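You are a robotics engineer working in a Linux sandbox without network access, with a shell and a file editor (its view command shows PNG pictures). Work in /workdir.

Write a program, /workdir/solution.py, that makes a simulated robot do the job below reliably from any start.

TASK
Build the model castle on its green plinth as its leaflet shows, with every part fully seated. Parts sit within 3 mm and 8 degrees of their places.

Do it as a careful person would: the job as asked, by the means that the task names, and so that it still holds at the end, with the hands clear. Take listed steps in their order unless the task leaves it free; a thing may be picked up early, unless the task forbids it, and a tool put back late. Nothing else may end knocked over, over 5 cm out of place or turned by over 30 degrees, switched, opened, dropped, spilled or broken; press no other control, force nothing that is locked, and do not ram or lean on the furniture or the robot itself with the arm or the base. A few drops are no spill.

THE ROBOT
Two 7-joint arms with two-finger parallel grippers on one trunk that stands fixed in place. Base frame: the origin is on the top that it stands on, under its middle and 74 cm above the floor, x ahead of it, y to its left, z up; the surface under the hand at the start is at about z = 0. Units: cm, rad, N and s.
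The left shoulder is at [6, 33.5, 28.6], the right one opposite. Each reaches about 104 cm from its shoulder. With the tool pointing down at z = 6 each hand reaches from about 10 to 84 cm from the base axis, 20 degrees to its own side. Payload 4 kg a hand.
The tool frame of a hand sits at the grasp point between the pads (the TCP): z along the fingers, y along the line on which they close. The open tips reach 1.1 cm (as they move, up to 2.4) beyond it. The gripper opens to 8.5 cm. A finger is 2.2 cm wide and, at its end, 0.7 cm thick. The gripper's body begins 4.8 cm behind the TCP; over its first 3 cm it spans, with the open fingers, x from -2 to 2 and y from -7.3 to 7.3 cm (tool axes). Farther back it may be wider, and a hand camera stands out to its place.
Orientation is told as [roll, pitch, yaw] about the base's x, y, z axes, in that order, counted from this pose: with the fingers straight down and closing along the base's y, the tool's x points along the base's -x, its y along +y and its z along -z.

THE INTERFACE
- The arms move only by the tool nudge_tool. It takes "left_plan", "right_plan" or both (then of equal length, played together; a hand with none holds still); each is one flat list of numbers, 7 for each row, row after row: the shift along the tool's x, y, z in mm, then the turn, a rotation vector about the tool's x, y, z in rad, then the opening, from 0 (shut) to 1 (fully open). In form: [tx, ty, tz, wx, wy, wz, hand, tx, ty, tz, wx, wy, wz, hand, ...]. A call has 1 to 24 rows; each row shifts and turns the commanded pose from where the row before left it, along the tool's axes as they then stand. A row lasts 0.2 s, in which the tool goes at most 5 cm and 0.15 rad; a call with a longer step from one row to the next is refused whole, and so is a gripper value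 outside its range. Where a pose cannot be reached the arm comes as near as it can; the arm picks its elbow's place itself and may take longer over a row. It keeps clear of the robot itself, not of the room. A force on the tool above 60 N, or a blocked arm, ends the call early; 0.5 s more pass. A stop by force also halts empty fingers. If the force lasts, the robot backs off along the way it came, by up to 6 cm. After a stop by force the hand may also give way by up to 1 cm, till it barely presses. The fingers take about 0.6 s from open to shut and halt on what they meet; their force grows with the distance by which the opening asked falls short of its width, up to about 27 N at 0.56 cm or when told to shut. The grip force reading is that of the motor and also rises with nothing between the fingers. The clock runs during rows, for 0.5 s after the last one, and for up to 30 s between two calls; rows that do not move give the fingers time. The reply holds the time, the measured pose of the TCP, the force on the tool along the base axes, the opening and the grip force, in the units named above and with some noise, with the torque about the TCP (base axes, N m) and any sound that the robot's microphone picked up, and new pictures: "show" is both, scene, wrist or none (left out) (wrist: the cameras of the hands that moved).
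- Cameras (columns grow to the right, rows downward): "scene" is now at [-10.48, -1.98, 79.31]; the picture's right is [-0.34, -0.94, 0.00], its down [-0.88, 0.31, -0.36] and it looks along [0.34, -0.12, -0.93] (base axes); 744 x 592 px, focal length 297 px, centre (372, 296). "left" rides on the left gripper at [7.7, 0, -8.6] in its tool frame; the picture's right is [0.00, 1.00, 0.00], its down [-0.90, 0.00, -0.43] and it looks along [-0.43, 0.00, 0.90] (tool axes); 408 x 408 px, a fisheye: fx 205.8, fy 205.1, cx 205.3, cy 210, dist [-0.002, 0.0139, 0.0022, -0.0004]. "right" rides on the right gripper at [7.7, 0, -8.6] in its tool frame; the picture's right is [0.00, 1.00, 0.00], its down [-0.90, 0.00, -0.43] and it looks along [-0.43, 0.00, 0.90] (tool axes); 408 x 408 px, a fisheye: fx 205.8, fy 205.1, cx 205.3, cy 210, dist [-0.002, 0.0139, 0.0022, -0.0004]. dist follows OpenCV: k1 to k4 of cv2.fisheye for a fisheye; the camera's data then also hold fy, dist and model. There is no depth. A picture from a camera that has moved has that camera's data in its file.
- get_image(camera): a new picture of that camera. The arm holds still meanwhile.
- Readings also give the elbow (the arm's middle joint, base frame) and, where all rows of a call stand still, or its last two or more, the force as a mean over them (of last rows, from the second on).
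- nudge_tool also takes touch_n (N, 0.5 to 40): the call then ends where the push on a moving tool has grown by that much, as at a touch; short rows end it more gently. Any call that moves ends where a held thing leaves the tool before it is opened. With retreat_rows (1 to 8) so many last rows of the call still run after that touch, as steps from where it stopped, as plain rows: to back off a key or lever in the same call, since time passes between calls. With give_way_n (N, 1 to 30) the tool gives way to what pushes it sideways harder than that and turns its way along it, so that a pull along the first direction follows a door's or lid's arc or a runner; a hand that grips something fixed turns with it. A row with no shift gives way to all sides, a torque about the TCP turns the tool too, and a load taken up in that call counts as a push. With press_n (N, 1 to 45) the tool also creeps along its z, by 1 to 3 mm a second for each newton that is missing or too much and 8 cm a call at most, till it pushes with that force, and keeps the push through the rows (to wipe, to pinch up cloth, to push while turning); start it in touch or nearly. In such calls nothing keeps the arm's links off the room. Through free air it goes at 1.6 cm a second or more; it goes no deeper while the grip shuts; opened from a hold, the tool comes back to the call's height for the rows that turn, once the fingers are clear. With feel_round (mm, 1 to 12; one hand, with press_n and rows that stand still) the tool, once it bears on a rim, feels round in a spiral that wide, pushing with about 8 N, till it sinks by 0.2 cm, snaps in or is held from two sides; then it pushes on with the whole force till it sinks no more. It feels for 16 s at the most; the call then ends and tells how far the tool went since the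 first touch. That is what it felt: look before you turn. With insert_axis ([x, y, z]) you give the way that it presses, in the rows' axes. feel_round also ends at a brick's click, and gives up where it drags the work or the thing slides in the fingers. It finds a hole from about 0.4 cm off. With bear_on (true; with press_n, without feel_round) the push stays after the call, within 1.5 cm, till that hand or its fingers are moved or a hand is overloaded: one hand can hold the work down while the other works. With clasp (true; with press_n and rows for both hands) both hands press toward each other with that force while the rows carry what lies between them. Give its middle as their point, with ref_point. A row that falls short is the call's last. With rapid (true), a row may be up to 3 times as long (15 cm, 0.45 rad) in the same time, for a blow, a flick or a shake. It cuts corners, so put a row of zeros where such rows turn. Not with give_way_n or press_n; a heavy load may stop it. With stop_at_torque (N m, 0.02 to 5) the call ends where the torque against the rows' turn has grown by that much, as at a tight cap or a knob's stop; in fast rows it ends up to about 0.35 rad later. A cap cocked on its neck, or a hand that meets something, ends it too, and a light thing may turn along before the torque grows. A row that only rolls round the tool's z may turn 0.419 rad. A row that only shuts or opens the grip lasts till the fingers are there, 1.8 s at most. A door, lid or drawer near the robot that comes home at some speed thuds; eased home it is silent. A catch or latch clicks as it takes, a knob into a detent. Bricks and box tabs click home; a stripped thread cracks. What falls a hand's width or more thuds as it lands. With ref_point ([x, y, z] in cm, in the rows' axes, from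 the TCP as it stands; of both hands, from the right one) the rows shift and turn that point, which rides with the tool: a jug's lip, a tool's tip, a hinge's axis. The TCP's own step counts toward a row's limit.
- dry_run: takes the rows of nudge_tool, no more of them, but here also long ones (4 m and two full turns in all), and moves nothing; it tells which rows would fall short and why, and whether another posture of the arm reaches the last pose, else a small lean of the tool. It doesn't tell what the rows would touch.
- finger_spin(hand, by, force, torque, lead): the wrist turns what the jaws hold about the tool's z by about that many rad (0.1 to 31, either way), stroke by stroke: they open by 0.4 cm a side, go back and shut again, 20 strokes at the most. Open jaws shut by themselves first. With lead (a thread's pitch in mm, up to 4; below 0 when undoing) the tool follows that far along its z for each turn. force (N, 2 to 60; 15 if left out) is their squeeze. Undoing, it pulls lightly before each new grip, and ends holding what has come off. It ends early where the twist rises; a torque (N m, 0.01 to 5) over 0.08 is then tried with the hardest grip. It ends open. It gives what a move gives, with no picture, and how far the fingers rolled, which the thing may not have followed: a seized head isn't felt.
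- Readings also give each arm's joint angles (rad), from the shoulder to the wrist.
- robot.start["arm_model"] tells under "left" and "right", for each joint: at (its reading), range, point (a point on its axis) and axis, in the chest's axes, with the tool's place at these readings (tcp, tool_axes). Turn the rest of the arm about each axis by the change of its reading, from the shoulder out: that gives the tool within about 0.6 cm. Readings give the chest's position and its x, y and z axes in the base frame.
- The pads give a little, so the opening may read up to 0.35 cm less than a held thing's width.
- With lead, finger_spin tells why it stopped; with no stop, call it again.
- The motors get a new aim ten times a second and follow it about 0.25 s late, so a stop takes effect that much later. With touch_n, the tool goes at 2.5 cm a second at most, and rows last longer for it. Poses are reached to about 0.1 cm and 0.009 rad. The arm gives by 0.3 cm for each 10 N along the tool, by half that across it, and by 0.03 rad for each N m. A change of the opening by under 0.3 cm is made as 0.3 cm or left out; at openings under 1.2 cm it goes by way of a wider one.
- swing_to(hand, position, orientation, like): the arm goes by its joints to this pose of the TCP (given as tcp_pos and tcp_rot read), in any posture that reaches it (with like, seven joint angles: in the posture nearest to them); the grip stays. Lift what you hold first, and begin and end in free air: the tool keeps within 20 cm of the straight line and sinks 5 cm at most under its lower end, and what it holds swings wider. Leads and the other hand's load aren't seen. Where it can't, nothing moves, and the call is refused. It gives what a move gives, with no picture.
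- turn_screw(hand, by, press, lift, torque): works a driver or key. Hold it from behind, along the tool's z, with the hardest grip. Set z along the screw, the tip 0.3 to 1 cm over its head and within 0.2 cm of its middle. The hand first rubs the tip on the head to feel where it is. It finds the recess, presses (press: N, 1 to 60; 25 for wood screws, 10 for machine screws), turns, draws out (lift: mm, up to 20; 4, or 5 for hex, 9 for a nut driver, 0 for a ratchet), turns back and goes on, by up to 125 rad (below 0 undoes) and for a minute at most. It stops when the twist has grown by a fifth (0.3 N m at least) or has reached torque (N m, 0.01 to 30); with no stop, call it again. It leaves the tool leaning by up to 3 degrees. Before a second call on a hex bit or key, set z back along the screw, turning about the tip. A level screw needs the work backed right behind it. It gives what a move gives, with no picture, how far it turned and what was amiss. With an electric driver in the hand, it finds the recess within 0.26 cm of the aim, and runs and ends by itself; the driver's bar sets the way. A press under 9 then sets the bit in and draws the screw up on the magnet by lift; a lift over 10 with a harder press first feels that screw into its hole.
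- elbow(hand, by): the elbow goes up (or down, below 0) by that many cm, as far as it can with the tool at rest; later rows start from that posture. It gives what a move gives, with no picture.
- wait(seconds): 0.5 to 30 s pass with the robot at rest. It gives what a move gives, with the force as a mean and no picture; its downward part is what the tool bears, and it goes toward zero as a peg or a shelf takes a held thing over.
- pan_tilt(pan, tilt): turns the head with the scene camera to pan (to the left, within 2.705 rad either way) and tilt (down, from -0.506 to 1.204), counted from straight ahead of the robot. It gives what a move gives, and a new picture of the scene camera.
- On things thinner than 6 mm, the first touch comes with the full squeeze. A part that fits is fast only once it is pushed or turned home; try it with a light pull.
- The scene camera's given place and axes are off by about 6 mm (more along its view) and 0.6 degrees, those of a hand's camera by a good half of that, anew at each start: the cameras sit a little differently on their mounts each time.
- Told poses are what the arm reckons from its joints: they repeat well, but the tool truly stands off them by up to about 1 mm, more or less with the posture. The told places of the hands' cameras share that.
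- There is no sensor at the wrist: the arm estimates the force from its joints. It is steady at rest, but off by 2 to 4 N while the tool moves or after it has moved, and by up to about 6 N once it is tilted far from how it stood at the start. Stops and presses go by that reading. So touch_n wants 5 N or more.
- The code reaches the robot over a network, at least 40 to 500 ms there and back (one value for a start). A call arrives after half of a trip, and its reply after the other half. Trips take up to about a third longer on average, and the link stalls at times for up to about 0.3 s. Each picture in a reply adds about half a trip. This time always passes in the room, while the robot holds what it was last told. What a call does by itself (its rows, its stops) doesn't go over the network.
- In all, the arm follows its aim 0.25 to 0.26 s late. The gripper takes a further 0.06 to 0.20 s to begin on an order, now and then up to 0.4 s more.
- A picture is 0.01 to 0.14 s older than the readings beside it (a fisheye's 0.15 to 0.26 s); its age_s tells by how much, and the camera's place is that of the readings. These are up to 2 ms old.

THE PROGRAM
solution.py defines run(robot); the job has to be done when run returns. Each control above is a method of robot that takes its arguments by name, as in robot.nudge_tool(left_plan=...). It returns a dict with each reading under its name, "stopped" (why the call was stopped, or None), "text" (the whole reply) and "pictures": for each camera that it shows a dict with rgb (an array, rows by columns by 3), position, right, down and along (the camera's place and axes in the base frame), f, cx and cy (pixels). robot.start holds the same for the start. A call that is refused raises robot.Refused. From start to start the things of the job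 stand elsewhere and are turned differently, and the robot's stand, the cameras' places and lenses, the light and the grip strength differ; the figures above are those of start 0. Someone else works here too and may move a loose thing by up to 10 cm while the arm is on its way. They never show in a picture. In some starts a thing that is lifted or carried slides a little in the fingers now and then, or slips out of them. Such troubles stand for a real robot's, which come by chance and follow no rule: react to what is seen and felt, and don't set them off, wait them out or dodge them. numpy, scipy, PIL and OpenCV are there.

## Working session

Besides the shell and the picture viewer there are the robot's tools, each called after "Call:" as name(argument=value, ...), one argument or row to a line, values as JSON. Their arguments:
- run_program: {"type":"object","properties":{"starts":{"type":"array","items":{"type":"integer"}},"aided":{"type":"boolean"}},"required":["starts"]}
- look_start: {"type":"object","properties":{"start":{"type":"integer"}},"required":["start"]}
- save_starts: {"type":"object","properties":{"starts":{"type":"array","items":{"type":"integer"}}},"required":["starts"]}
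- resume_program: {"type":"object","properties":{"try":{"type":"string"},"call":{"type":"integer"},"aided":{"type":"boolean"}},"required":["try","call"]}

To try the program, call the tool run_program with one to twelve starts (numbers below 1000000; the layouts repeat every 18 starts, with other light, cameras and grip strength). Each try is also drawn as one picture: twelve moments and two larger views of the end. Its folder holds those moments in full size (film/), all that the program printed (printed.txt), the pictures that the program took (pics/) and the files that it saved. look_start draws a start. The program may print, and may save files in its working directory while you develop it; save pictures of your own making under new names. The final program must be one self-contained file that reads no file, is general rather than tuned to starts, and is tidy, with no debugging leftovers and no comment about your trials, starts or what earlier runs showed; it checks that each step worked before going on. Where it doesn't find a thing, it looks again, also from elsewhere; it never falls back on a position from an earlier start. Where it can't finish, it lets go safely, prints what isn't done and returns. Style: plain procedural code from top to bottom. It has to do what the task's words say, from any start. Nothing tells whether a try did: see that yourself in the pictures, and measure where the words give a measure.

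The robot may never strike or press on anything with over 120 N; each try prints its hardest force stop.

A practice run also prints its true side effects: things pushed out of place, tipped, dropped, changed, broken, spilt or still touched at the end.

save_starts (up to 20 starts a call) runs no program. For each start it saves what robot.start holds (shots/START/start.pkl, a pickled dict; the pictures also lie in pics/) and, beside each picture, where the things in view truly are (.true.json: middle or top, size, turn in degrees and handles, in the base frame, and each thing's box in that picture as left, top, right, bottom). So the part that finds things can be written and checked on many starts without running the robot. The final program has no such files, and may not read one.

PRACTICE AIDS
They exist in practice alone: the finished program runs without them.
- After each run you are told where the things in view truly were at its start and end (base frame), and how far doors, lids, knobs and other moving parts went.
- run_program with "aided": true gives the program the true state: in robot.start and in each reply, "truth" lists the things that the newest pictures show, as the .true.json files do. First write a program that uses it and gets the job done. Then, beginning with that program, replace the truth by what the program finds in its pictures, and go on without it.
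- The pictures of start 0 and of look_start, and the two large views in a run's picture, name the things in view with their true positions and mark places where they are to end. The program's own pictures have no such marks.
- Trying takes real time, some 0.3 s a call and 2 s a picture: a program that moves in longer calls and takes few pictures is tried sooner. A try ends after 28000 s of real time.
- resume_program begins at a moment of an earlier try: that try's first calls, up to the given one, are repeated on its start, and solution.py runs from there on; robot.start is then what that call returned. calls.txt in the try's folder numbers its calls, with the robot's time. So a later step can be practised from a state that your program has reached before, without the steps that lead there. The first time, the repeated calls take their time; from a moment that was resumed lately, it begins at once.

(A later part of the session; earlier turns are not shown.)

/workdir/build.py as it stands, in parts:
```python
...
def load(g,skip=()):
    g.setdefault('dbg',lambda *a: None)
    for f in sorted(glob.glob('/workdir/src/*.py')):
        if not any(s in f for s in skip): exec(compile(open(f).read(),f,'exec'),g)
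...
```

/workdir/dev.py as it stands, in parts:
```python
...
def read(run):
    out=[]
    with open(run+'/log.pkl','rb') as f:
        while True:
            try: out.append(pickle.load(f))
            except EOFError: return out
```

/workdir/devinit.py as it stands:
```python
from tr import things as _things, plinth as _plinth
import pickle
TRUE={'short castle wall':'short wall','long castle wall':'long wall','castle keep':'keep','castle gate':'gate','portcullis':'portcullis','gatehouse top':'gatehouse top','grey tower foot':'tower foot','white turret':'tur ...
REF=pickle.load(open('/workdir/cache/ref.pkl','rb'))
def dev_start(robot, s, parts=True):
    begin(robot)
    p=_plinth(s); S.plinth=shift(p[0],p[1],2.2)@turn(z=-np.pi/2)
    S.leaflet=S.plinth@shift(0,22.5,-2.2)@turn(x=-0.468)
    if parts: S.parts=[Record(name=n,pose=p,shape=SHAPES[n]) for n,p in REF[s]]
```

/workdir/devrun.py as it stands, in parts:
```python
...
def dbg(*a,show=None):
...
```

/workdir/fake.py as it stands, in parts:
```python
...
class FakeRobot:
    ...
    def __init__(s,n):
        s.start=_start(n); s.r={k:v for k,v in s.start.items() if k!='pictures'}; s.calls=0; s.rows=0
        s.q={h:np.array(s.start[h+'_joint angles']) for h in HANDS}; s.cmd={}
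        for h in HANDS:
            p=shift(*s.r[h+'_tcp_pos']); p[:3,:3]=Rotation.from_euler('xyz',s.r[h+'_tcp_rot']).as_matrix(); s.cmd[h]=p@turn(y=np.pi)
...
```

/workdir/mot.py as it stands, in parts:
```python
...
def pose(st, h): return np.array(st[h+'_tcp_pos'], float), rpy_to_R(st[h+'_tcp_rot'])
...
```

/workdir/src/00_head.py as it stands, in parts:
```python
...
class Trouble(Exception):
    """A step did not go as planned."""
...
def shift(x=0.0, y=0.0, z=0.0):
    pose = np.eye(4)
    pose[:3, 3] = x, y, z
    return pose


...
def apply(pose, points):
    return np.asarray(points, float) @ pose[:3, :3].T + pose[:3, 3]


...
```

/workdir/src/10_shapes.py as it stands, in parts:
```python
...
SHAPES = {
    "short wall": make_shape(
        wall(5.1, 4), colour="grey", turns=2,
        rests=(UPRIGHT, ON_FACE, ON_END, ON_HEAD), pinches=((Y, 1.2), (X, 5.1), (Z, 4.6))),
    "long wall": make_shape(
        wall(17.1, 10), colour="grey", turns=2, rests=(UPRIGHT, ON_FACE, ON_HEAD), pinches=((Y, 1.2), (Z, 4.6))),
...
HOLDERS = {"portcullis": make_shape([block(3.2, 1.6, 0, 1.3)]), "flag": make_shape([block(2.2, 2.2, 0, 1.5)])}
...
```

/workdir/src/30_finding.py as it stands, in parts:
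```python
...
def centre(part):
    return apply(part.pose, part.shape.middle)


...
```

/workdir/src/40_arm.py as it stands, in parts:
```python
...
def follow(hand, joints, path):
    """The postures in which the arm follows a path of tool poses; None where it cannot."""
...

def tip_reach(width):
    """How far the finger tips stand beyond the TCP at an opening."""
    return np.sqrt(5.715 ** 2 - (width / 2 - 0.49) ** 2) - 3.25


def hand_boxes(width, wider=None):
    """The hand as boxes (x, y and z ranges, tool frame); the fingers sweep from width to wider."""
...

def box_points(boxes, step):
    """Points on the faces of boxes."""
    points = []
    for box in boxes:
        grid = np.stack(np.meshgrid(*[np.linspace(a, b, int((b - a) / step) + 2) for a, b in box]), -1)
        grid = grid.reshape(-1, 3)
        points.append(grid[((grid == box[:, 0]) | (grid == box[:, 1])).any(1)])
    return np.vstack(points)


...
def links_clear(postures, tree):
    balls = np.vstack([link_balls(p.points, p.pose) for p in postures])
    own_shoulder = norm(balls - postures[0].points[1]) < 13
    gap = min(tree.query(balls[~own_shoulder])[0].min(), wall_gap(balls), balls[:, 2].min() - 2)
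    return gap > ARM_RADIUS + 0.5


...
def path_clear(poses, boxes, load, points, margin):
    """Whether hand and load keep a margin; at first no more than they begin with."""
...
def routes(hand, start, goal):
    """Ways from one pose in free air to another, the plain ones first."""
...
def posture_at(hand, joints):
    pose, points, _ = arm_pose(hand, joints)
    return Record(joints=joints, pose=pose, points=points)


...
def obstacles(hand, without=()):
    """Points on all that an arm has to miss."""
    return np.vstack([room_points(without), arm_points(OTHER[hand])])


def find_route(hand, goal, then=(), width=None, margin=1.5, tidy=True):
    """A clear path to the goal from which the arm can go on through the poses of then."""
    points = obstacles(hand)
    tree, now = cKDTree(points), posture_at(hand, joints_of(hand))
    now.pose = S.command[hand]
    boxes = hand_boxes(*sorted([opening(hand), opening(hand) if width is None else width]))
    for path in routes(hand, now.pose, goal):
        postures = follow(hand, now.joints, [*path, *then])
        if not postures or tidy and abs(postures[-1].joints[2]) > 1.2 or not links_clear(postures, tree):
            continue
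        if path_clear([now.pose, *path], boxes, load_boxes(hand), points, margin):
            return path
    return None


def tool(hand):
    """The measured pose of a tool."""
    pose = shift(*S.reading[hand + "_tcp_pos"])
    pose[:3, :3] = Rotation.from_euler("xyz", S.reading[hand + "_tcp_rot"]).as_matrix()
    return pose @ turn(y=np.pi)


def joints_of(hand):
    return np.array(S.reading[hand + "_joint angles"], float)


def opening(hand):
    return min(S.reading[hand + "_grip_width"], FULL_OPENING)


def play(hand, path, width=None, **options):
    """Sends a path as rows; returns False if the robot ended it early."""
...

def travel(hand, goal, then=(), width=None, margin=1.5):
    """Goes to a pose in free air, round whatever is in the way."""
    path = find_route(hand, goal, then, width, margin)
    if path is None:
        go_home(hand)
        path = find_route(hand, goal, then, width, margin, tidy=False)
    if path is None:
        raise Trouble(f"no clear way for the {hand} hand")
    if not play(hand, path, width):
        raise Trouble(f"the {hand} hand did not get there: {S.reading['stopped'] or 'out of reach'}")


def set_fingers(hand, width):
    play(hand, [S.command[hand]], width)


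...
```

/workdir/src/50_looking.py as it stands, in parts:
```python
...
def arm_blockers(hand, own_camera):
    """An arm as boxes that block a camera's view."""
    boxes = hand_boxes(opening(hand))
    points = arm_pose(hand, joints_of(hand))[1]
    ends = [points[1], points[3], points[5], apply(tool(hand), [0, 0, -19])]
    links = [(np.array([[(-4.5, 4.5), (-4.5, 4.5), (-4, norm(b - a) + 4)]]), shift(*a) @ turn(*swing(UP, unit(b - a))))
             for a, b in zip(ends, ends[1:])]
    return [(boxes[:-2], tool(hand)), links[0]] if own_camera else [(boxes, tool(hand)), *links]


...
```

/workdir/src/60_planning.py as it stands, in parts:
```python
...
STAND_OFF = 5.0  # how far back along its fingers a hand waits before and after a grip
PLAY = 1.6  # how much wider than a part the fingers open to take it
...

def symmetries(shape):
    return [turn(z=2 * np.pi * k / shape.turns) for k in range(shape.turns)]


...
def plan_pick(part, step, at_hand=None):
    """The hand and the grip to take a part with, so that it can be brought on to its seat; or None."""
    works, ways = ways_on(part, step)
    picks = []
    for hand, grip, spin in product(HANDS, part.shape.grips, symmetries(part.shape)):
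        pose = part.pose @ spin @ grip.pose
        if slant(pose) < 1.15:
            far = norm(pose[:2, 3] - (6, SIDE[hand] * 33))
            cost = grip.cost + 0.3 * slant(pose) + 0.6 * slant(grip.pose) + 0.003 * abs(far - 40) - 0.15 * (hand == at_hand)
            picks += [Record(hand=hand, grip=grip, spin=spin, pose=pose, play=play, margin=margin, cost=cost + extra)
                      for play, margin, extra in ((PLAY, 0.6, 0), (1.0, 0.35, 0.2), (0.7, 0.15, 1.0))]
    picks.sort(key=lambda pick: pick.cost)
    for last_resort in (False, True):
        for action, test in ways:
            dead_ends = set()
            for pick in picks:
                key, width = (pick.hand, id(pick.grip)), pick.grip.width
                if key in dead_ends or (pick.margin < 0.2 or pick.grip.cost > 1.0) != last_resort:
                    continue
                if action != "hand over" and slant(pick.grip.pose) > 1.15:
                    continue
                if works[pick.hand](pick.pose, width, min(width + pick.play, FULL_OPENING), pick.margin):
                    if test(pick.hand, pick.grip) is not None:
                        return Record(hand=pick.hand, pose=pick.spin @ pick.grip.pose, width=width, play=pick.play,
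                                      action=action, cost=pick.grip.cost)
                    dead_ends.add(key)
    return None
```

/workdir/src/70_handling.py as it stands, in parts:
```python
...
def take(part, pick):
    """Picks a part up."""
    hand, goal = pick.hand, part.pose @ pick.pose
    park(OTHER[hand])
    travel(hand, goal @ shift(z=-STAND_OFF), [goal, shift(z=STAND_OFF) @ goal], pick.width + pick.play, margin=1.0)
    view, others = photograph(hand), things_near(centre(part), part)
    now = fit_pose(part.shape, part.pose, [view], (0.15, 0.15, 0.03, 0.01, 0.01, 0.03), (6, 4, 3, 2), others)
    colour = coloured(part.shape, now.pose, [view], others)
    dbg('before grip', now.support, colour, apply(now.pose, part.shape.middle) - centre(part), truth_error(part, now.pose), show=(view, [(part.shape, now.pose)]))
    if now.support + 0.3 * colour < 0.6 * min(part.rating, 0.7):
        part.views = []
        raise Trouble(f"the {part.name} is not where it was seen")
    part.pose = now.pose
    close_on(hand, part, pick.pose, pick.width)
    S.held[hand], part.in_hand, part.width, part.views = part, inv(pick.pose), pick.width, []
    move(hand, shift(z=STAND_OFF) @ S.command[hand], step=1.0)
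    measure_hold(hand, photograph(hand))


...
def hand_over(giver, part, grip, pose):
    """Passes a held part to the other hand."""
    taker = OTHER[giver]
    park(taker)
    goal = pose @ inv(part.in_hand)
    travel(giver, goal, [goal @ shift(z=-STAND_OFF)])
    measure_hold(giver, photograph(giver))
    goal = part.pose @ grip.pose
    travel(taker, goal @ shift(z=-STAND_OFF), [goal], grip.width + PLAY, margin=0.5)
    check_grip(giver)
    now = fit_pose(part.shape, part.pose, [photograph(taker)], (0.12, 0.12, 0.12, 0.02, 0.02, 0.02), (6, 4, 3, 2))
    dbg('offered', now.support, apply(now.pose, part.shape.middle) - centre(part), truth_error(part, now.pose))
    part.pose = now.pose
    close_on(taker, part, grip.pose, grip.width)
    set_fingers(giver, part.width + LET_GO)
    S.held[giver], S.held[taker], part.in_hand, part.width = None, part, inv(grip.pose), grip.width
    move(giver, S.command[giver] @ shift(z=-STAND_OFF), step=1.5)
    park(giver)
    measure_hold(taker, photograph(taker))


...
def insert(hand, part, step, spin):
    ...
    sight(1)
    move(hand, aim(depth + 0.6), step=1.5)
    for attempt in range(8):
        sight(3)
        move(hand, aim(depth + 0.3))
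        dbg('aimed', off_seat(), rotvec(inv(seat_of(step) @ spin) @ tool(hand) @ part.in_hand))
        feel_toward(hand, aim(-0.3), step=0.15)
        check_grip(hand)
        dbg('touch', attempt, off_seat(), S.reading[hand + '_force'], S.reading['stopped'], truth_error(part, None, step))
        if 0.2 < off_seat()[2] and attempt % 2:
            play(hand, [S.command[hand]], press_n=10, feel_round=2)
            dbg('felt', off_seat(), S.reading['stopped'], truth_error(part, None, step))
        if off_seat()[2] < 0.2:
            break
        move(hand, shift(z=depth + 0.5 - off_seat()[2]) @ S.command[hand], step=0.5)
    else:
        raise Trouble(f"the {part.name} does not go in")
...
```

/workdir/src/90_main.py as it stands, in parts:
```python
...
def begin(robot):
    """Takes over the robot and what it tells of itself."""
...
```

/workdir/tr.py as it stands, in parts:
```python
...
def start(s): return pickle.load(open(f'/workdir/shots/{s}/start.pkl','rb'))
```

View /workdir/runs/014_start40/film.png

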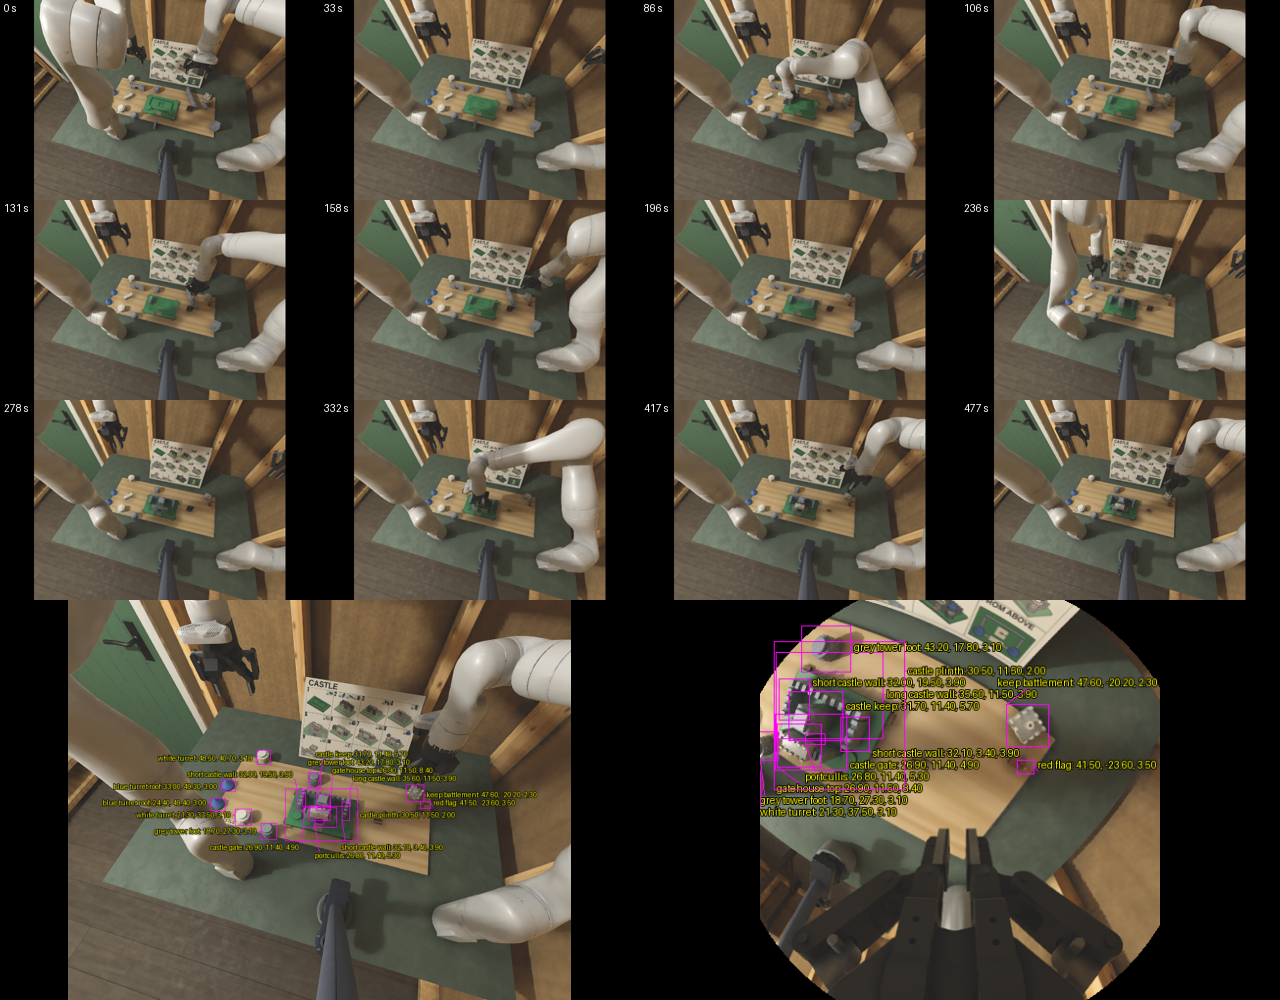

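```bash
cd /workdir && cat fake.py; cat >> devrun.py <<'E'
def dump_state(name):
    def strip(p): return {k:x for k,x in vars(p).items() if k not in('shape','views')}
    idx=lambda q: next((i for i,p in enumerate(S.parts) if p is q),None)
    st={k:x for k,x in vars(S).items() if k not in('robot','parts','holders','held','built','reading')}
    pickle.dump((st,{k:x for k,x in S.reading.items() if k!='pictures'},[strip(p) for p in S.parts],[(next(n for n,q in HOLDERS.items() if q is h.shape),h.pose) for h in S.holders],
        {h:idx(p) for h,p in S.held.items()},{k:idx(p) for k,p in S.built.items()}),open(name,'wb'))
def load_state(name):
    st,S.reading,parts,holders,held,built=pickle.load(open(name,'rb')); vars(S).update(st)
    S.parts=[Record(shape=SHAPES[p['name']],views=[],**p) for p in parts]; S.holders=[Record(shape=HOLDERS[n],pose=p) for n,p in holders]
    S.held={h:None if i is None else S.parts[i] for h,i in held.items()}; S.built={k:S.parts[i] for k,i in built.items()}
def _trouble_init(self,*a):
    Exception.__init__(self,*a)
    if isinstance(getattr(S,'robot',None),dev.Log): dbg('TROUBLE',*a); dump_state('state%d.pkl'%S.robot.n)
Trouble.__init__=_trouble_init
def prepare():
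    c='/workdir/cache/grips.pkl'; import hashlib,inspect as I
    key=hashlib.md5((open('/workdir/src/10_shapes.py').read()+open('/workdir/src/60_planning.py').read().split('def symmetries')[0]+open('/workdir/src/40_arm.py').read().split('def tip_reach')[1].split('def box_points')[0]).encode()).hexdigest()
    try: k,G=pickle.load(open(c,'rb')); assert k==key
    except Exception:
        G={n:_grips(sh) for n,sh in SHAPES.items()}; pickle.dump((key,G),open(c+str(os.getpid()),'wb')); os.replace(c+str(os.getpid()),c)
    for n,sh in SHAPES.items(): sh.grips=G[n]
_grips=grips
def grips(shape):
    if not hasattr(shape,'grips'): prepare()
    return shape.grips
E
cat > t1.py <<'E'
from devrun import *
import devrun as D, dev, pickle
L=dev.read('runs/014_start40'); begin(Record(start=pickle.load(open('shots/4/start.pkl','rb')) if 0 else dict(L[0][2],pictures={h:{'position':apply(np.eye(4),[0,0,0])} for h in HANDS})))
v,th,S.mount,S.plinth,S.wood,parts,truth,tools=pickle.load(open('runs/014_start40/ov/51.pkl','rb'))
S.leaflet=pickle.load(open('cache/survey4.pkl','rb'))[1]['leaflet']
S.parts=[Record(name=n,shape=SHAPES[n],pose=p,views=[]) for n,p in parts]; S.built={k:S.parts[k] for k in range(7)}
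S.reading=[r for n,k,r in L if 'left_tcp_pos' in r][-1]; S.command={h:tool(h) for h in HANDS}
D.prepare()
print(tool('left')[:3,3],tool('right')[:3,3],joints_of('left'),joints_of('right'),opening('right'),opening('left'))
for part in [p for p in S.parts if p.name=='tower foot']:
    pick=plan_pick(part,7,'right'); goal=part.pose@pick.pose; hand=pick.hand; print(pick.hand,centre(part),pick.play,np.round(goal,2))
    G=goal@shift(z=-5); then=[goal,shift(z=5)@goal]
    points=obstacles(hand); tree=cKDTree(points); now=posture_at(hand,joints_of(hand)); boxes=hand_boxes(opening(hand),6)
    for path in routes(hand,now.pose,G):
        P=follow(hand,now.joints,[*path,*then])
        print(len(path),P and (links_clear(P,tree),links_clear(P[-3:],tree),path_clear([now.pose,*path],boxes,None,points,1.0)),end='; ')
E
python3 t1.py
```

```text
"""Kinematic stand-in for the robot (development only); exec() after build.load."""
from tr import start as _start
class FakeRobot:
    class Refused(Exception): pass
    def __init__(s,n):
        s.start=_start(n); s.r={k:v for k,v in s.start.items() if k!='pictures'}; s.calls=0; s.rows=0
        s.q={h:np.array(s.start[h+'_joint angles']) for h in HANDS}; s.cmd={}
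        for h in HANDS:
            p=shift(*s.r[h+'_tcp_pos']); p[:3,:3]=Rotation.from_euler('xyz',s.r[h+'_tcp_rot']).as_matrix(); s.cmd[h]=p@turn(y=np.pi)
    def nudge_tool(s,**kw):
        s.calls+=1; s.r=dict(s.r); s.r['stopped']=None; s.r['text']=''
        for h in HANDS:
            if h+'_plan' not in kw: continue
            R=np.array(kw[h+'_plan']).reshape(-1,7); assert len(R)<=24; s.rows+=len(R)
            for r in R:
                assert norm(r[:3])<=50 and norm(r[3:6])<=.15,r
                g=s.cmd[h]@shift(*r[:3]/10)@turn(*r[3:6]); globals().update(JOINT_MARGIN=0); P=follow(h,s.q[h],[g]); globals().update(JOINT_MARGIN=.08)
                if P is None: s.r['text']='out of reach'; break
                s.cmd[h]=g; s.q[h]=P[0].joints
            s.r[h+'_tcp_pos']=s.cmd[h][:3,3].copy(); s.r[h+'_tcp_rot']=Rotation.from_matrix((s.cmd[h]@turn(y=-np.pi))[:3,:3]).as_euler('xyz')
            s.r[h+'_joint angles']=s.q[h]; s.r[h+'_grip_width']=R[-1,6]*8.5
        return s.r
    def swing_to(s,hand,position,orientation,like):
        h=hand; s.swings=getattr(s,'swings',0)+1; s.calls+=1; s.r=dict(s.r)
        s.q[h]=np.array(like); s.cmd[h]=arm_pose(h,s.q[h])[0]; s.r[h+'_tcp_pos']=np.array(position); s.r[h+'_tcp_rot']=orientation; s.r[h+'_joint angles']=s.q[h]; return s.r
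    def elbow(s,**k): print('ELBOW'); return s.r
    def get_image(s,camera): return {}
    def pan_tilt(s,**k): return s.r
[37.94 35.82 42.09] [ 35.69 -14.63  26.13] [ 0.623 -0.005  0.721  1.497  0.003  1.644  2.943] [ 0.552  0.148  0.005  1.852 -0.003  1.138  0.009] 1.09 6.94
right [43.22117397 17.84888227  3.15335254] 1.6 [[-8.400e-01 -5.400e-01  0.000e+00  4.263e+01]
 [-5.400e-01  8.400e-01  1.000e-02  1.747e+01]
 [-1.000e-02  0.000e+00 -1.000e+00  3.550e+00]
 [ 0.000e+00  0.000e+00  0.000e+00  1.000e+00]]
24 None; 70 None; 24 (np.True_, np.True_, False); 27 None; 73 None; 27 (np.True_, np.True_, False); 30 None; 76 None; 30 (np.True_, np.True_, False); 34 None; 80 None; 34 (np.True_, np.True_, False); 35 None; 81 None; 35 None; 37 None; 83 None; 37 None; 46 None; 92 None; 46 None; right [18.70258036 27.31715654  3.10094845] 1.6 [[-1.900e-01 -9.800e-01 -1.000e-02  1.857e+01]
 [-9.800e-01  1.900e-01 -0.000e+00  2.663e+01]
 [ 0.000e+00  1.000e-02 -1.000e+00  3.510e+00]
 [ 0.000e+00  0.000e+00  0.000e+00  1.000e+00]]
18 (np.True_, np.True_, False); 64 None; 30 (np.True_, np.True_, False); 21 None; 67 None; 33 (np.True_, np.True_, False); 24 None; 70 None; 36 (np.True_, np.True_, False); 28 None; 74 None; 40 None; 32 None; 78 None; 44 None; 34 None; 80 None; 46 None; 43 None; 89 None; 55 None; 
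```

```bash
cd /workdir && python3 - <<'E'
p='src/40_arm.py'; s=open(p).read()
s=s.replace('def find_route(hand, goal, then=(), width=None, margin=1.5, tidy=True):','def find_route(hand, goal, then=(), margin=1.5, tidy=True):')
s=s.replace("    boxes = hand_boxes(*sorted([opening(hand), opening(hand) if width is None else width]))\n","    boxes = hand_boxes(opening(hand))\n")
s=s.replace("def travel(hand, goal, then=(), width=None, margin=1.5):","def travel(hand, goal, then=(), margin=1.5):")
s=s.replace("find_route(hand, goal, then, width, margin","find_route(hand, goal, then, margin")
s=s.replace("    if not play(hand, path, width):\n        raise","    if not play(hand, path):\n        raise")
open(p,'w').write(s)
p='src/70_handling.py'; s=open(p).read()
s=s.replace("    travel(hand, goal @ shift(z=-STAND_OFF), [goal, shift(z=STAND_OFF) @ goal], pick.width + pick.play, margin=1.0)","    set_fingers(hand, pick.width + pick.play)\n    travel(hand, goal @ shift(z=-STAND_OFF), [goal, shift(z=STAND_OFF) @ goal], margin=min(pick.margin, 1.0))")
s=s.replace("    travel(taker, goal @ shift(z=-STAND_OFF), [goal], grip.width + PLAY, margin=0.5)","    set_fingers(taker, grip.width + PLAY)\n    travel(taker, goal @ shift(z=-STAND_OFF), [goal], margin=0.4)")
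s=s.replace("S.reading['stopped'], truth_error","bool(S.reading['stopped']), truth_error")
open(p,'w').write(s)
p='src/60_planning.py'; s=open(p).read()
s=s.replace("action=action, cost=pick.grip.cost)","margin=pick.margin, action=action, cost=pick.grip.cost)")
open(p,'w').write(s)
E
(sleep 100; top -b -n 2 -d 5 | tail -n +8 | grep -v ' 0.0  *0.0' | tail -14 > /tmp/top.txt; free -m >> /tmp/top.txt) > /dev/null 2>&1 &
```

```text
(no output)
```

Call:
run_program(
  starts=[36,37,38,40,41,42],
  aided=true,
)

```text
start 36: the program ran to its end; ended at 850 s after 363 calls; force stops 0; side effects: castle roof0 is still touched; picture: runs/015_start36/film.png
truly, at the start (base frame, cm): long castle wall middle [41.5, -30.0, 3.2], turned -90.0 degrees; short castle wall middle [20.4, -21.3, 3.2], turned 90.0 degrees; short castle wall middle [25.7, -27.8, 3.2], turned -34.0 degrees; castle gate middle [41.0, 13.0, 4.2], turned -90.0 degrees; portcullis middle [32.5, -28.5, 4.6], turned -90.0 degrees; gatehouse top middle [47.5, 31.3, 1.3], turned 172.0 degrees; grey tower foot middle [17.1, 30.2, 2.7], turned 0.0 degrees; white turret middle [35.4, 18.0, 3.1], turned -49.0 degrees; blue turret roof middle [33.1, 28.8, 3.0], turned 164.0 degrees; grey tower foot middle [45.3, -0.2, 3.1], turned 40.0 degrees; white turret middle [47.5, 20.2, 3.1], turned -174.0 degrees; blue turret roof middle [27.0, 18.6, 3.0], turned 171.0 degrees; castle keep middle [34.2, -35.6, 5.0], turned 18.0 degrees; keep battlement middle [27.7, -47.7, 2.0], turned -159.0 degrees; red flag middle [41.5, -43.5, 3.5], turned -90.0 degrees; castle leaflet middle [62.8, -11.0, 13.3], turned -90.0 degrees
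truly, at the end (base frame, cm): long castle wall middle [35.7, -8.5, 3.9], turned 90.0 degrees; short castle wall middle [32.2, -0.5, 3.9], turned 0.0 degrees; short castle wall middle [32.2, -16.6, 3.9], turned -180.0 degrees; castle gate middle [27.0, -8.5, 4.9], turned 90.0 degrees; portcullis middle [27.0, -8.5, 5.3], turned 90.0 degrees; gatehouse top middle [27.1, -8.5, 8.4], turned -90.0 degrees; grey tower foot middle [27.0, -16.6, 4.4], turned -138.0 degrees; white turret middle [26.9, -16.6, 8.0], turned -139.0 degrees; blue turret roof middle [33.1, 28.9, 8.0], turned 164.0 degrees; grey tower foot middle [27.0, -0.6, 4.4], turned -47.0 degrees; white turret middle [27.0, -0.6, 8.0], turned 103.0 degrees; blue turret roof middle [27.0, 18.6, 3.0], turned 171.0 degrees; castle keep middle [31.8, -8.6, 5.7], turned 0.0 degrees; keep battlement middle [27.7, -47.7, 2.0], turned -160.0 degrees; red flag middle [41.5, -43.6, 3.5], turned -90.0 degrees; castle plinth middle [30.6, -8.6, 2.0], turned -90.0 degrees
roof: the roof can't be brought on
roof: the roof can't be brought on
roof: the roof can't be brought on
Traceback (most recent call last):
  File "/workdir/devrun.py", line 53, in run
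    try: _real_run(dev.Log(robot))
         ~~~~~~~~~^^^^^^^^^^^^^^^^
  File "/workdir/src/90_main.py", line 108, in run
    build(step)
    ~~~~~^^^^^^
  File "/workdir/src/90_main.py", line 91, in build
    bring_on(hand, step)
    ~~~~~~~~^^^^^^^^^^^^
  File "/workdir/src/90_main.py", line 81, in bring_on
    raise Trouble(f"the {part.name} can't be brought on")
devrun.Trouble: the roof can't be brought on

built 11 calls 363 real 1142

start 37: the program ran to its end; ended at 155 s after 59 calls; force stops 0; side effects: none; picture: runs/015_start37/film.png
truly, at the start (base frame, cm): long castle wall middle [41.5, -25.0, 3.2], turned -90.0 degrees; short castle wall middle [19.9, -11.3, 3.2], turned -64.0 degrees; short castle wall middle [30.7, -30.3, 3.2], turned -52.0 degrees; castle gate middle [41.0, 18.0, 4.2], turned -90.0 degrees; portcullis middle [32.5, -23.5, 4.6], turned -90.0 degrees; gatehouse top middle [42.6, 33.4, 2.5], turned 17.0 degrees; grey tower foot middle [16.7, -2.6, 2.8], turned 152.0 degrees; white turret middle [15.5, 6.0, 2.6], turned -100.0 degrees; blue turret roof middle [35.4, 22.3, 3.0], turned 73.0 degrees; grey tower foot middle [45.2, 3.6, 3.1], turned 47.0 degrees; white turret middle [56.7, 26.5, 2.2], turned 121.0 degrees; blue turret roof middle [26.2, 35.6, 2.8], turned 149.0 degrees; castle keep middle [21.5, -30.1, 5.0], turned 12.0 degrees; keep battlement middle [32.1, -40.7, 2.3], turned 98.0 degrees; red flag middle [41.5, -38.5, 3.5], turned -90.0 degrees; castle plinth middle [30.5, -3.5, 2.0], turned -90.0 degrees
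truly, at the end (base frame, cm): long castle wall middle [41.5, -25.0, 3.2], turned -90.0 degrees; short castle wall middle [32.1, 4.5, 3.9], turned -179.0 degrees; short castle wall middle [30.7, -30.3, 3.2], turned -52.0 degrees; castle gate middle [41.0, 18.0, 4.2], turned -90.0 degrees; portcullis middle [32.5, -23.5, 4.6], turned -90.0 degrees; gatehouse top middle [42.6, 33.4, 2.5], turned 17.0 degrees; grey tower foot middle [16.7, -2.6, 2.8], turned 152.0 degrees; white turret middle [15.5, 6.0, 2.6], turned -100.0 degrees; blue turret roof middle [35.4, 22.3, 3.0], turned 73.0 degrees; grey tower foot middle [45.2, 3.6, 3.1], turned 47.0 degrees; white turret middle [56.7, 26.5, 2.2], turned 121.0 degrees; blue turret roof middle [26.2, 35.6, 2.8], turned 149.0 degrees; castle keep middle [21.5, -30.1, 5.0], turned 12.0 degrees; keep battlement middle [32.1, -40.7, 2.3], turned 98.0 degrees; red flag middle [41.5, -38.5, 3.5], turned -90.0 degrees; castle plinth middle [30.6, -3.5, 2.0], turned -90.0 degrees
short wall: no clear way for the left hand
short wall: no clear way for the left hand
short wall: no clear way for the left hand
^^^^^^^
  File "/workdir/src/90_main.py", line 108, in run
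    build(step)
    ~~~~~^^^^^^
  File "/workdir/src/90_main.py", line 93, in build
    fetch(step)
    ~~~~~^^^^^^
  File "/workdir/src/90_main.py", line 68, in fetch
    take(part, pick)
    ~~~~^^^^^^^^^^^^
  File "/workdir/src/70_handling.py", line 144, in take
    travel(hand, goal @ shift(z=-STAND_OFF), [goal, shift(z=STAND_OFF) @ goal], margin=min(pick.margin, 1.0))
    ~~~~~~^^^^^^^^^^^^^^^^^^^^^^^^^^^^^^^^^^^^^^^^^^^^^^^^^^^^^^^^^^^^^^^^^^^^^^^^^^^^^^^^^^^^^^^^^^^^^^^^^^^
  File "/workdir/src/40_arm.py", line 312, in travel
    raise Trouble(f"no clear way for the {hand} hand")
devrun.Trouble: no clear way for the left hand

built 1 calls 59 real 316

start 38: the program ran to its end; ended at 112 s after 43 calls; force stops 0; side effects: none; picture: runs/015_start38/film.png
truly, at the start (base frame, cm): long castle wall middle [45.8, -7.1, 3.2], turned -83.0 degrees; short castle wall middle [16.3, -36.2, 2.8], turned 22.0 degrees; short castle wall middle [18.5, -10.5, 3.2], turned -12.0 degrees; castle gate middle [41.0, 23.0, 4.2], turned -90.0 degrees; portcullis middle [32.5, -18.5, 4.6], turned -90.0 degrees; gatehouse top middle [43.4, 41.2, 2.1], turned 135.0 degrees; grey tower foot middle [16.7, -3.3, 2.8], turned 52.0 degrees; white turret middle [18.7, 27.3, 3.1], turned -131.0 degrees; blue turret roof middle [22.1, 36.5, 3.0], turned 89.0 degrees; grey tower foot middle [46.2, 21.3, 3.1], turned 12.0 degrees; white turret middle [35.4, 27.2, 3.1], turned -56.0 degrees; blue turret roof middle [35.7, 40.8, 2.7], turned -87.0 degrees; castle keep middle [12.8, -19.2, 2.0], turned 51.0 degrees; keep battlement middle [29.5, -37.2, 2.1], turned 94.0 degrees; red flag middle [41.5, -33.6, 3.5], turned -90.0 degrees; castle leaflet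 middle [62.0, 1.4, 13.3], turned -93.0 degrees
truly, at the end (base frame, cm): long castle wall middle [45.8, -7.1, 3.2], turned -83.0 degrees; short castle wall middle [16.3, -36.2, 2.8], turned 22.0 degrees; short castle wall middle [32.2, 9.5, 3.9], turned 180.0 degrees; castle gate middle [41.0, 23.0, 4.2], turned -90.0 degrees; portcullis middle [32.5, -18.5, 4.6], turned -90.0 degrees; gatehouse top middle [43.4, 41.2, 2.1], turned 135.0 degrees; grey tower foot middle [16.7, -3.3, 2.8], turned 52.0 degrees; white turret middle [18.7, 27.3, 3.1], turned -131.0 degrees; blue turret roof middle [22.1, 36.5, 3.0], turned 89.0 degrees; grey tower foot middle [46.2, 21.3, 3.1], turned 12.0 degrees; white turret middle [35.4, 27.2, 3.1], turned -56.0 degrees; blue turret roof middle [35.7, 40.8, 2.7], turned -87.0 degrees; castle keep middle [12.8, -19.2, 2.0], turned 51.0 degrees; keep battlement middle [29.5, -37.2, 2.1], turned 94.0 degrees; red flag middle [41.5, -33.6, 3.5], turned -90.0 degrees; castle plinth middle [30.5, 1.5, 2.0], turned -90.0 degrees
short wall: the left hand did not get there: out of reach
short wall: the left hand did not get there: out of reach
short wall: the left hand did not get there: out of reach

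    build(step)
    ~~~~~^^^^^^
  File "/workdir/src/90_main.py", line 93, in build
    fetch(step)
    ~~~~~^^^^^^
  File "/workdir/src/90_main.py", line 68, in fetch
    take(part, pick)
    ~~~~^^^^^^^^^^^^
  File "/workdir/src/70_handling.py", line 144, in take
    travel(hand, goal @ shift(z=-STAND_OFF), [goal, shift(z=STAND_OFF) @ goal], margin=min(pick.margin, 1.0))
    ~~~~~~^^^^^^^^^^^^^^^^^^^^^^^^^^^^^^^^^^^^^^^^^^^^^^^^^^^^^^^^^^^^^^^^^^^^^^^^^^^^^^^^^^^^^^^^^^^^^^^^^^^
  File "/workdir/src/40_arm.py", line 314, in travel
    raise Trouble(f"the {hand} hand did not get there: {S.reading['stopped'] or 'out of reach'}")
devrun.Trouble: the left hand did not get there: out of reach

built 1 calls 43 real 248

start 40: the program ran to its end; ended at 707 s after 307 calls; force stops 0; side effects: castle foot1 is still touched; picture: runs/015_start40/film.png
truly, at the start (base frame, cm): long castle wall middle [42.3, -8.3, 3.2], turned -153.0 degrees; short castle wall middle [15.9, 11.8, 2.8], turned 3.0 degrees; short castle wall middle [38.4, -18.0, 3.2], turned -149.0 degrees; castle gate middle [41.0, 33.0, 4.2], turned -90.0 degrees; portcullis middle [32.5, -8.5, 4.6], turned -90.0 degrees; gatehouse top middle [32.2, 37.0, 2.5], turned -42.0 degrees; grey tower foot middle [18.7, 27.3, 3.1], turned -51.0 degrees; white turret middle [21.3, 37.5, 3.1], turned -144.0 degrees; blue turret roof middle [24.4, 49.4, 3.0], turned 82.0 degrees; grey tower foot middle [43.2, 17.8, 3.1], turned 129.0 degrees; white turret middle [48.5, 40.7, 3.1], turned -55.0 degrees; blue turret roof middle [33.0, 49.3, 3.0], turned 67.0 degrees; castle keep middle [24.2, -25.5, 5.0], turned 165.0 degrees; keep battlement middle [47.6, -20.2, 2.3], turned -21.0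 degrees; red flag middle [41.5, -23.6, 3.5], turned -90.0 degrees; castle plinth middle [30.5, 11.5, 2.0], turned -90.0 degrees
truly, at the end (base frame, cm): long castle wall middle [35.6, 11.3, 3.9], turned 90.0 degrees; short castle wall middle [32.1, 19.3, 3.9], turned 0.0 degrees; short castle wall middle [32.1, 3.3, 3.9], turned -180.0 degrees; castle gate middle [26.9, 11.3, 4.9], turned 90.0 degrees; portcullis middle [26.9, 11.2, 5.3], turned 90.0 degrees; gatehouse top middle [27.0, 11.2, 8.4], turned 90.0 degrees; grey tower foot middle [18.7, 27.2, 3.1], turned -51.0 degrees; white turret middle [21.3, 37.4, 3.1], turned -144.0 degrees; blue turret roof middle [24.4, 49.3, 3.0], turned 82.0 degrees; grey tower foot middle [27.0, 19.2, 4.9], turned -154.0 degrees; white turret middle [48.5, 40.6, 3.1], turned -55.0 degrees; blue turret roof middle [33.0, 49.2, 3.0], turned 67.0 degrees; castle keep middle [31.7, 11.3, 5.7], turned 90.0 degrees; keep battlement middle [47.6, -20.3, 2.3], turned -21.0 degrees; red flag middle [41.5, -23.7, 3.5], turned -90.0 degrees; castle plinth middle [30.5, 11.3, 2.0], turned -90.0 degrees
tower foot: the tower foot does not go in
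tower foot: the tower foot does not go in
tower foot: the tower foot can't be brought on
Traceback (most recent call last):
  File "/workdir/devrun.py", line 53, in run
    try: _real_run(dev.Log(robot))
         ~~~~~~~~~^^^^^^^^^^^^^^^^
  File "/workdir/src/90_main.py", line 108, in run
    build(step)
    ~~~~~^^^^^^
  File "/workdir/src/90_main.py", line 91, in build
    bring_on(hand, step)
    ~~~~~~~~^^^^^^^^^^^^
  File "/workdir/src/90_main.py", line 81, in bring_on
    raise Trouble(f"the {part.name} can't be brought on")
devrun.Trouble: the tower foot can't be brought on

built 7 calls 307 real 1217

start 41: the program ran to its end; ended at 903 s after 389 calls; force stops 0; side effects: castle foot1 is still touched; picture: runs/015_start41/film.png
truly, at the start (base frame, cm): long castle wall middle [47.9, -17.8, 3.2], turned 88.0 degrees; short castle wall middle [18.6, -11.9, 3.2], turned 152.0 degrees; short castle wall middle [17.3, -41.5, 2.3], turned -78.0 degrees; castle gate middle [41.0, 18.0, 4.2], turned -90.0 degrees; portcullis middle [32.5, -23.5, 4.6], turned -90.0 degrees; gatehouse top middle [36.1, 28.4, 2.5], turned 75.0 degrees; grey tower foot middle [15.4, 8.6, 2.6], turned 155.0 degrees; white turret middle [19.4, 21.1, 3.1], turned 150.0 degrees; blue turret roof middle [16.3, 30.9, 2.6], turned -136.0 degrees; grey tower foot middle [33.3, 12.6, 3.1], turned -41.0 degrees; white turret middle [48.4, 28.1, 3.1], turned -6.0 degrees; blue turret roof middle [34.9, 21.1, 3.0], turned -169.0 degrees; castle keep middle [21.4, -32.0, 5.0], turned 61.0 degrees; keep battlement middle [36.8, -42.7, 2.0], turned 71.0 degrees; red flag middle [41.5, -38.5, 3.5], turned -90.0 degrees; castle leaflet middle [63.2, -10.1, 13.3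], turned -93.0 degrees
truly, at the end (base frame, cm): long castle wall middle [35.7, -3.6, 3.9], turned -90.0 degrees; short castle wall middle [32.2, 4.4, 3.9], turned 0.0 degrees; short castle wall middle [32.2, -11.6, 3.9], turned 180.0 degrees; castle gate middle [27.0, -3.7, 4.9], turned 90.0 degrees; portcullis middle [27.1, -3.7, 5.3], turned 90.0 degrees; gatehouse top middle [27.1, -3.7, 8.4], turned -90.0 degrees; grey tower foot middle [15.5, 8.6, 2.2], turned 156.0 degrees; white turret middle [19.4, 21.0, 3.1], turned 150.0 degrees; blue turret roof middle [16.3, 30.9, 2.6], turned -136.0 degrees; grey tower foot middle [27.1, 4.1, 5.2], turned 131.0 degrees; white turret middle [48.4, 28.0, 3.1], turned -6.0 degrees; blue turret roof middle [34.9, 21.0, 3.0], turned -169.0 degrees; castle keep middle [31.8, -3.6, 5.7], turned 0.0 degrees; keep battlement middle [36.9, -42.9, 2.0], turned 73.0 degrees; red flag middle [41.6, -38.7, 3.5], turned -90.0 degrees; castle plinth middle [30.6, -3.6, 2.0], turned -90.0 degrees
tower foot: the tower foot does not go in
tower foot: the tower foot does not go in
tower foot: the tower foot does not go in
Traceback (most recent call last):
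  File "/workdir/devrun.py", line 53, in run
    try: _real_run(dev.Log(robot))
         ~~~~~~~~~^^^^^^^^^^^^^^^^
  File "/workdir/src/90_main.py", line 108, in run
    build(step)
    ~~~~~^^^^^^
  File "/workdir/src/90_main.py", line 91, in build
    bring_on(hand, step)
    ~~~~~~~~^^^^^^^^^^^^
  File "/workdir/src/90_main.py", line 79, in bring_on
    return insert(hand, part, step, how)
  File "/workdir/src/70_handling.py", line 260, in insert
    raise Trouble(f"the {part.name} does not go in")
devrun.Trouble: the tower foot does not go in

built 7 calls 389 real 1429

start 42: the program did not end by itself; ended at 14 s after 4 calls; force stops 0; side effects: none; picture: runs/015_start42/film.png
truly, at the start (base frame, cm): long castle wall middle [40.7, -12.9, 3.2], turned 65.0 degrees; short castle wall middle [26.9, -39.5, 1.1], turned 109.0 degrees; short castle wall middle [17.5, -38.5, 2.8], turned 109.0 degrees; castle gate middle [36.0, 23.0, 4.2], turned -90.0 degrees; portcullis middle [27.5, -18.5, 4.6], turned -90.0 degrees; gatehouse top middle [41.4, 42.6, 1.3], turned 175.0 degrees; grey tower foot middle [27.0, 37.0, 3.1], turned -96.0 degrees; white turret middle [3.5, 8.6, 2.2], turned -149.0 degrees; blue turret roof middle [22.2, 28.9, 3.0], turned 82.0 degrees; grey tower foot middle [28.7, 18.0, 3.1], turned 131.0 degrees; white turret middle [46.2, 32.6, 2.6], turned 126.0 degrees; blue turret roof middle [30.1, 29.2, 3.0], turned 95.0 degrees; castle keep middle [30.8, -27.2, 5.0], turned 105.0 degrees; keep battlement middle [20.8, -15.8, 2.3], turned -109.0 degrees; red flag middle [36.5, -33.6, 3.5], turned -90.0 degrees; castle leaflet middle [56.2, 5.9, 13.3], turned -90.0 degrees
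truly, at the end (base frame, cm): long castle wall middle [40.7, -12.9, 3.2], turned 65.0 degrees; short castle wall middle [26.9, -39.5, 1.1], turned 109.0 degrees; short castle wall middle [17.5, -38.5, 2.8], turned 109.0 degrees; castle gate middle [36.0, 23.0, 4.2], turned -90.0 degrees; portcullis middle [27.5, -18.5, 4.6], turned -90.0 degrees; gatehouse top middle [41.4, 42.6, 1.3], turned 175.0 degrees; grey tower foot middle [27.0, 37.0, 3.1], turned -96.0 degrees; white turret middle [3.5, 8.6, 2.2], turned -149.0 degrees; blue turret roof middle [22.2, 28.9, 3.0], turned 82.0 degrees; grey tower foot middle [28.7, 18.0, 3.1], turned 131.0 degrees; white turret middle [46.2, 32.6, 2.6], turned 126.0 degrees; blue turret roof middle [30.1, 29.2, 3.0], turned 95.0 degrees; castle keep middle [30.8, -27.2, 5.0], turned 105.0 degrees; keep battlement middle [20.8, -15.8, 2.3], turned -109.0 degrees; red flag middle [36.5, -33.6, 3.5], turned -90.0 degrees
```

```bash
cd /workdir && cat /tmp/top.txt; dmesg 2>/dev/null | tail -3; cat runs/015_start42/printed.txt | tail -3; cat runs/015_start42/dbg.txt | head -3; for s in 40 41; do echo == $s; grep -v recheck runs/015_start$s/dbg.txt | sed -n '/STEP 7/,$p' | cut -c1-150 | head -32; done
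```

```text
 3923 agent     20   0 1030192 598772  17512 R  34.9  14.7   0:31.88 python3.13
    1 root      10 -10   74136  19764  10132 S   0.8   0.5   0:32.39 process_a+
  429 root      20   0   22264  14516   3516 S   0.4   0.4   0:40.92 python3.13
 3930 agent     20   0   18552  11036   5084 S   0.2   0.3   0:06.03 python3.13
 3961 agent     20   0    8452   5784   3512 R   0.2   0.1   0:00.31 top
 3893 agent     20   0    5776   2216   1200 S   0.0   0.1   0:03.02 bash
 3913 agent     20   0   18552  11048   5108 S   0.0   0.3   0:06.36 python3.13
 3914 agent     20   0   18552  11020   5096 S   0.0   0.3   0:06.03 python3.13
 3934 agent     20   0   18552  11048   5108 S   0.0   0.3   0:06.18 python3.13
 3951 agent     20   0   18552  11012   5096 S   0.0   0.3   0:06.07 python3.13
 3962 agent     20   0    7696   3316   2920 S   0.0   0.1   0:00.00 tail
 3963 agent     20   0    4520   2744   2344 S   0.0   0.1   0:00.00 grep
 3964 agent     20   0    7696   3348   2960 S   0.0   0.1   0:00.00 tail

               total        used        free      shared  buff/cache   available
Mem:            3984        3179         863          13         132         805
Swap:              0           0           0
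== 40
 191  562 | STEP 7 tower foot
 199  589 | inspected tower foot 3 0.76 0.53 [-0.032 0.017 -0.007] T[-0.01 0.07 0.05] yaw+0 tilt 1/0
 199  591 | pick right place 4.40 0.00 0.01
 202  598 | before grip 0.55 0.61 [0.005 -0.012 -0.006] T[-0.01 0.05 0.04] yaw+0 tilt 1/0 <ov54>
 204  600 | close tower foot 0.05 None
 205  603 | closed 4.37 4.40 (0.80 0.70 2.60)
 207  605 | hold tower foot 0.52 [0.009 0.031 -0.046] [0.001 -0.013 0.000] T[0.03 0.04 0.13] yaw+0 tilt 1/0 <ov55>
 207  606 | action place
 209  610 | hold tower foot 0.58 [0.08 -0.00 -0.10] [0.002 -0.001 0.000] T[-0.05 0.16 0.19] yaw+0 tilt 0/1 <ov56>
 209  610 | plinth 0.57 [-0.09 0.03 0.00] -0.01 <ov57>
 211  613 | hold tower foot 0.56 [-0.000 -0.002 -0.018] [0.000 -0.002 0.000] T[0.03 0.13 0.19] yaw+0 tilt 0/1 <ov58>
 211  613 | plinth 0.61 [0.06 -0.05 0.00] 0.00 <ov59>
 212  614 | aimed [-0.02 -0.01 1.09] [-0.002 -0.003 -0.005]
 213  619 | touch 0 [-0.09 0.01 0.29] (-0.50 -0.20 3.00) True T[0.00 0.09 0.00] yaw+0 tilt 0/1
 215  622 | hold tower foot 0.57 [0.06 -0.01 0.01] [-0.000 -0.004 -0.000] T[-0.07 0.15 0.30] yaw+0 tilt 0/1 <ov60>
 215  622 | plinth 0.67 [0.001 -0.012 -0.000] 0.00 <ov61>
 216  623 | aimed [0.05 0.01 1.07] [0.006 0.005 0.001]
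 217  628 | touch 1 [-0.11 -0.07 0.28] (0.20 2.60 2.80) True T[0.09 0.07 0.00] yaw+0 tilt 0/1
 218  670 | felt [-0.09 -0.08 0.24] False T[0.09 0.07 0.00] yaw+0 tilt 0/0
 220  674 | hold tower foot 0.57 [0.015 -0.005 0.002] [-0.000 -0.011 -0.000] T[-0.03 0.12 0.25] yaw+0 tilt 1/1 <ov62>
 220  674 | plinth 0.66 [0.015 -0.010 0.000] 0.00 <ov63>
 221  676 | aimed [0.24 -0.21 1.19] [-0.007 -0.012 0.003]
 222  680 | touch 2 [0.21 -0.14 1.09] (0.50 2.40 2.10) True T[0.10 0.36 -0.80] yaw+0 tilt 0/1
 224  683 | hold tower foot 0.57 [0.008 -0.005 -0.001] [-0.000 -0.003 -0.000] T[-0.03 0.14 0.24] yaw+0 tilt 1/1 <ov64>
 224  683 | plinth 0.67 [0.002 -0.016 0.000] 0.00 <ov65>
 225  685 | aimed [0.13 -0.01 1.04] [0.001 -0.000 -0.006]
 226  690 | touch 3 [-0.09 -0.09 0.28] (0.90 2.80 2.30) True T[0.10 0.04 0.00] yaw+0 tilt 0/1
 227  737 | felt [-0.07 -0.08 0.26] False T[0.10 0.04 0.00] yaw+0 tilt 0/0
 229  741 | hold tower foot 0.56 [-0.014 -0.008 0.002] [-0.000 -0.006 -0.000] T[-0.03 0.19 0.22] yaw+0 tilt 1/1 <ov66>
 229  741 | plinth 0.67 [-0.003 -0.028 0.000] 0.00 <ov67>
 230  744 | aimed [0.23 -0.18 1.15] [-0.003 -0.007 0.001]
 231  748 | touch 4 [0.24 -0.11 1.06] (0.50 0.20 2.70) True T[0.09 0.31 -0.80] yaw+0 tilt 0/0
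== 41
 212  647 | STEP 7 tower foot
 218  663 | inspected tower foot 3 0.73 0.52 [-0.026 0.008 0.017] T[-0.06 -0.04 -0.02] yaw+0 tilt 0/0
 218  665 | pick left place 4.40 0.00 0.01
 221  670 | before grip 0.51 0.64 [0.014 0.049 0.009] T[-0.05 0.01 -0.01] yaw+0 tilt 0/0 <ov57>
 223  672 | close tower foot 0.03 None
 224  675 | closed 4.41 4.40 (0.00 0.00 -0.10)
 226  678 | hold tower foot 0.60 [0.06 0.04 -0.11] [0.001 -0.017 0.000] T[-0.08 -0.08 0.16] yaw+0 tilt 1/0 <ov58>
 226  678 | action place
 228  685 | hold tower foot 0.59 [0.10 -0.03 -0.06] [0.001 0.011 0.000] T[-0.08 0.06 0.20] yaw+0 tilt 1/1 <ov59>
 228  685 | plinth 0.59 [-0.011 -0.038 -0.006] 0.00 <ov60>
 230  688 | hold tower foot 0.56 [0.001 -0.008 -0.037] [-0.000 -0.000 -0.000] T[-0.03 0.11 0.22] yaw+0 tilt 0/1 <ov61>
 230  688 | plinth 0.62 [0.053 0.004 0.001] -0.00 <ov62>
 231  689 | aimed [0.05 -0.03 1.10] [0.005 -0.002 -0.003]
 232  692 | touch 0 [-0.06 -0.05 0.73] (-0.60 0.70 -0.40) True T[-0.07 0.10 -0.47] yaw+0 tilt 0/1
 234  695 | hold tower foot 0.56 [-0.020 -0.013 -0.020] [-0.000 -0.005 -0.000] T[-0.08 0.11 0.26] yaw+0 tilt 1/1 <ov63>
 234  695 | plinth 0.64 [-0.019 -0.046 0.001] -0.00 <ov64>
 235  696 | aimed [0.05 0.01 1.09] [-0.002 0.002 0.004]
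 236  699 | touch 1 [-0.05 -0.06 0.73] (-1.80 0.40 -0.70) True T[-0.08 0.05 -0.47] yaw+0 tilt 0/1
 237  704 | felt [-0.04 -0.01 0.23] True T[-0.08 0.05 0.03] yaw+0 tilt 0/0
 239  707 | hold tower foot 0.56 [0.040 -0.007 -0.007] [-0.000 -0.000 -0.000] T[-0.07 0.12 0.21] yaw+0 tilt 1/0 <ov65>
 239  707 | plinth 0.66 [-0.002 -0.012 0.001] -0.00 <ov66>
 240  709 | aimed [-0.00 -0.01 1.11] [-0.002 0.001 0.003]
 241  711 | touch 2 [-0.07 -0.07 0.72] (-1.00 0.20 -0.50) True T[-0.08 0.04 -0.47] yaw+0 tilt 0/1
 243  714 | hold tower foot 0.58 [-0.004 0.003 0.001] [0.000 -0.001 0.000] T[-0.05 0.07 0.30] yaw+0 tilt 0/1 <ov67>
 243  714 | plinth 0.66 [0.013 -0.013 0.001] 0.00 <ov68>
 244  715 | aimed [0.06 -0.02 1.07] [-0.001 0.001 -0.006]
 245  718 | touch 3 [-0.03 -0.03 0.81] (0.10 2.10 1.40) True T[-0.07 0.13 -0.56] yaw+0 tilt 0/1
 246  725 | felt [-0.07 -0.07 0.22] True T[-0.07 0.03 0.04] yaw+0 tilt 0/0
 248  729 | hold tower foot 0.60 [-0.009 0.008 -0.016] [0.000 -0.000 0.000] T[-0.14 0.12 0.28] yaw+0 tilt 1/0 <ov69>
 248  729 | plinth 0.67 [0.036 -0.037 0.001] -0.00 <ov70>
 249  730 | aimed [-0.00 -0.04 1.08] [-0.001 -0.002 -0.001]
 250  734 | touch 4 [-0.12 -0.04 0.73] (0.30 0.80 -0.80) True T[-0.03 -0.01 -0.46] yaw+0 tilt 0/1cat: runs/015_start42/dbg.txt: No such file or directory
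```

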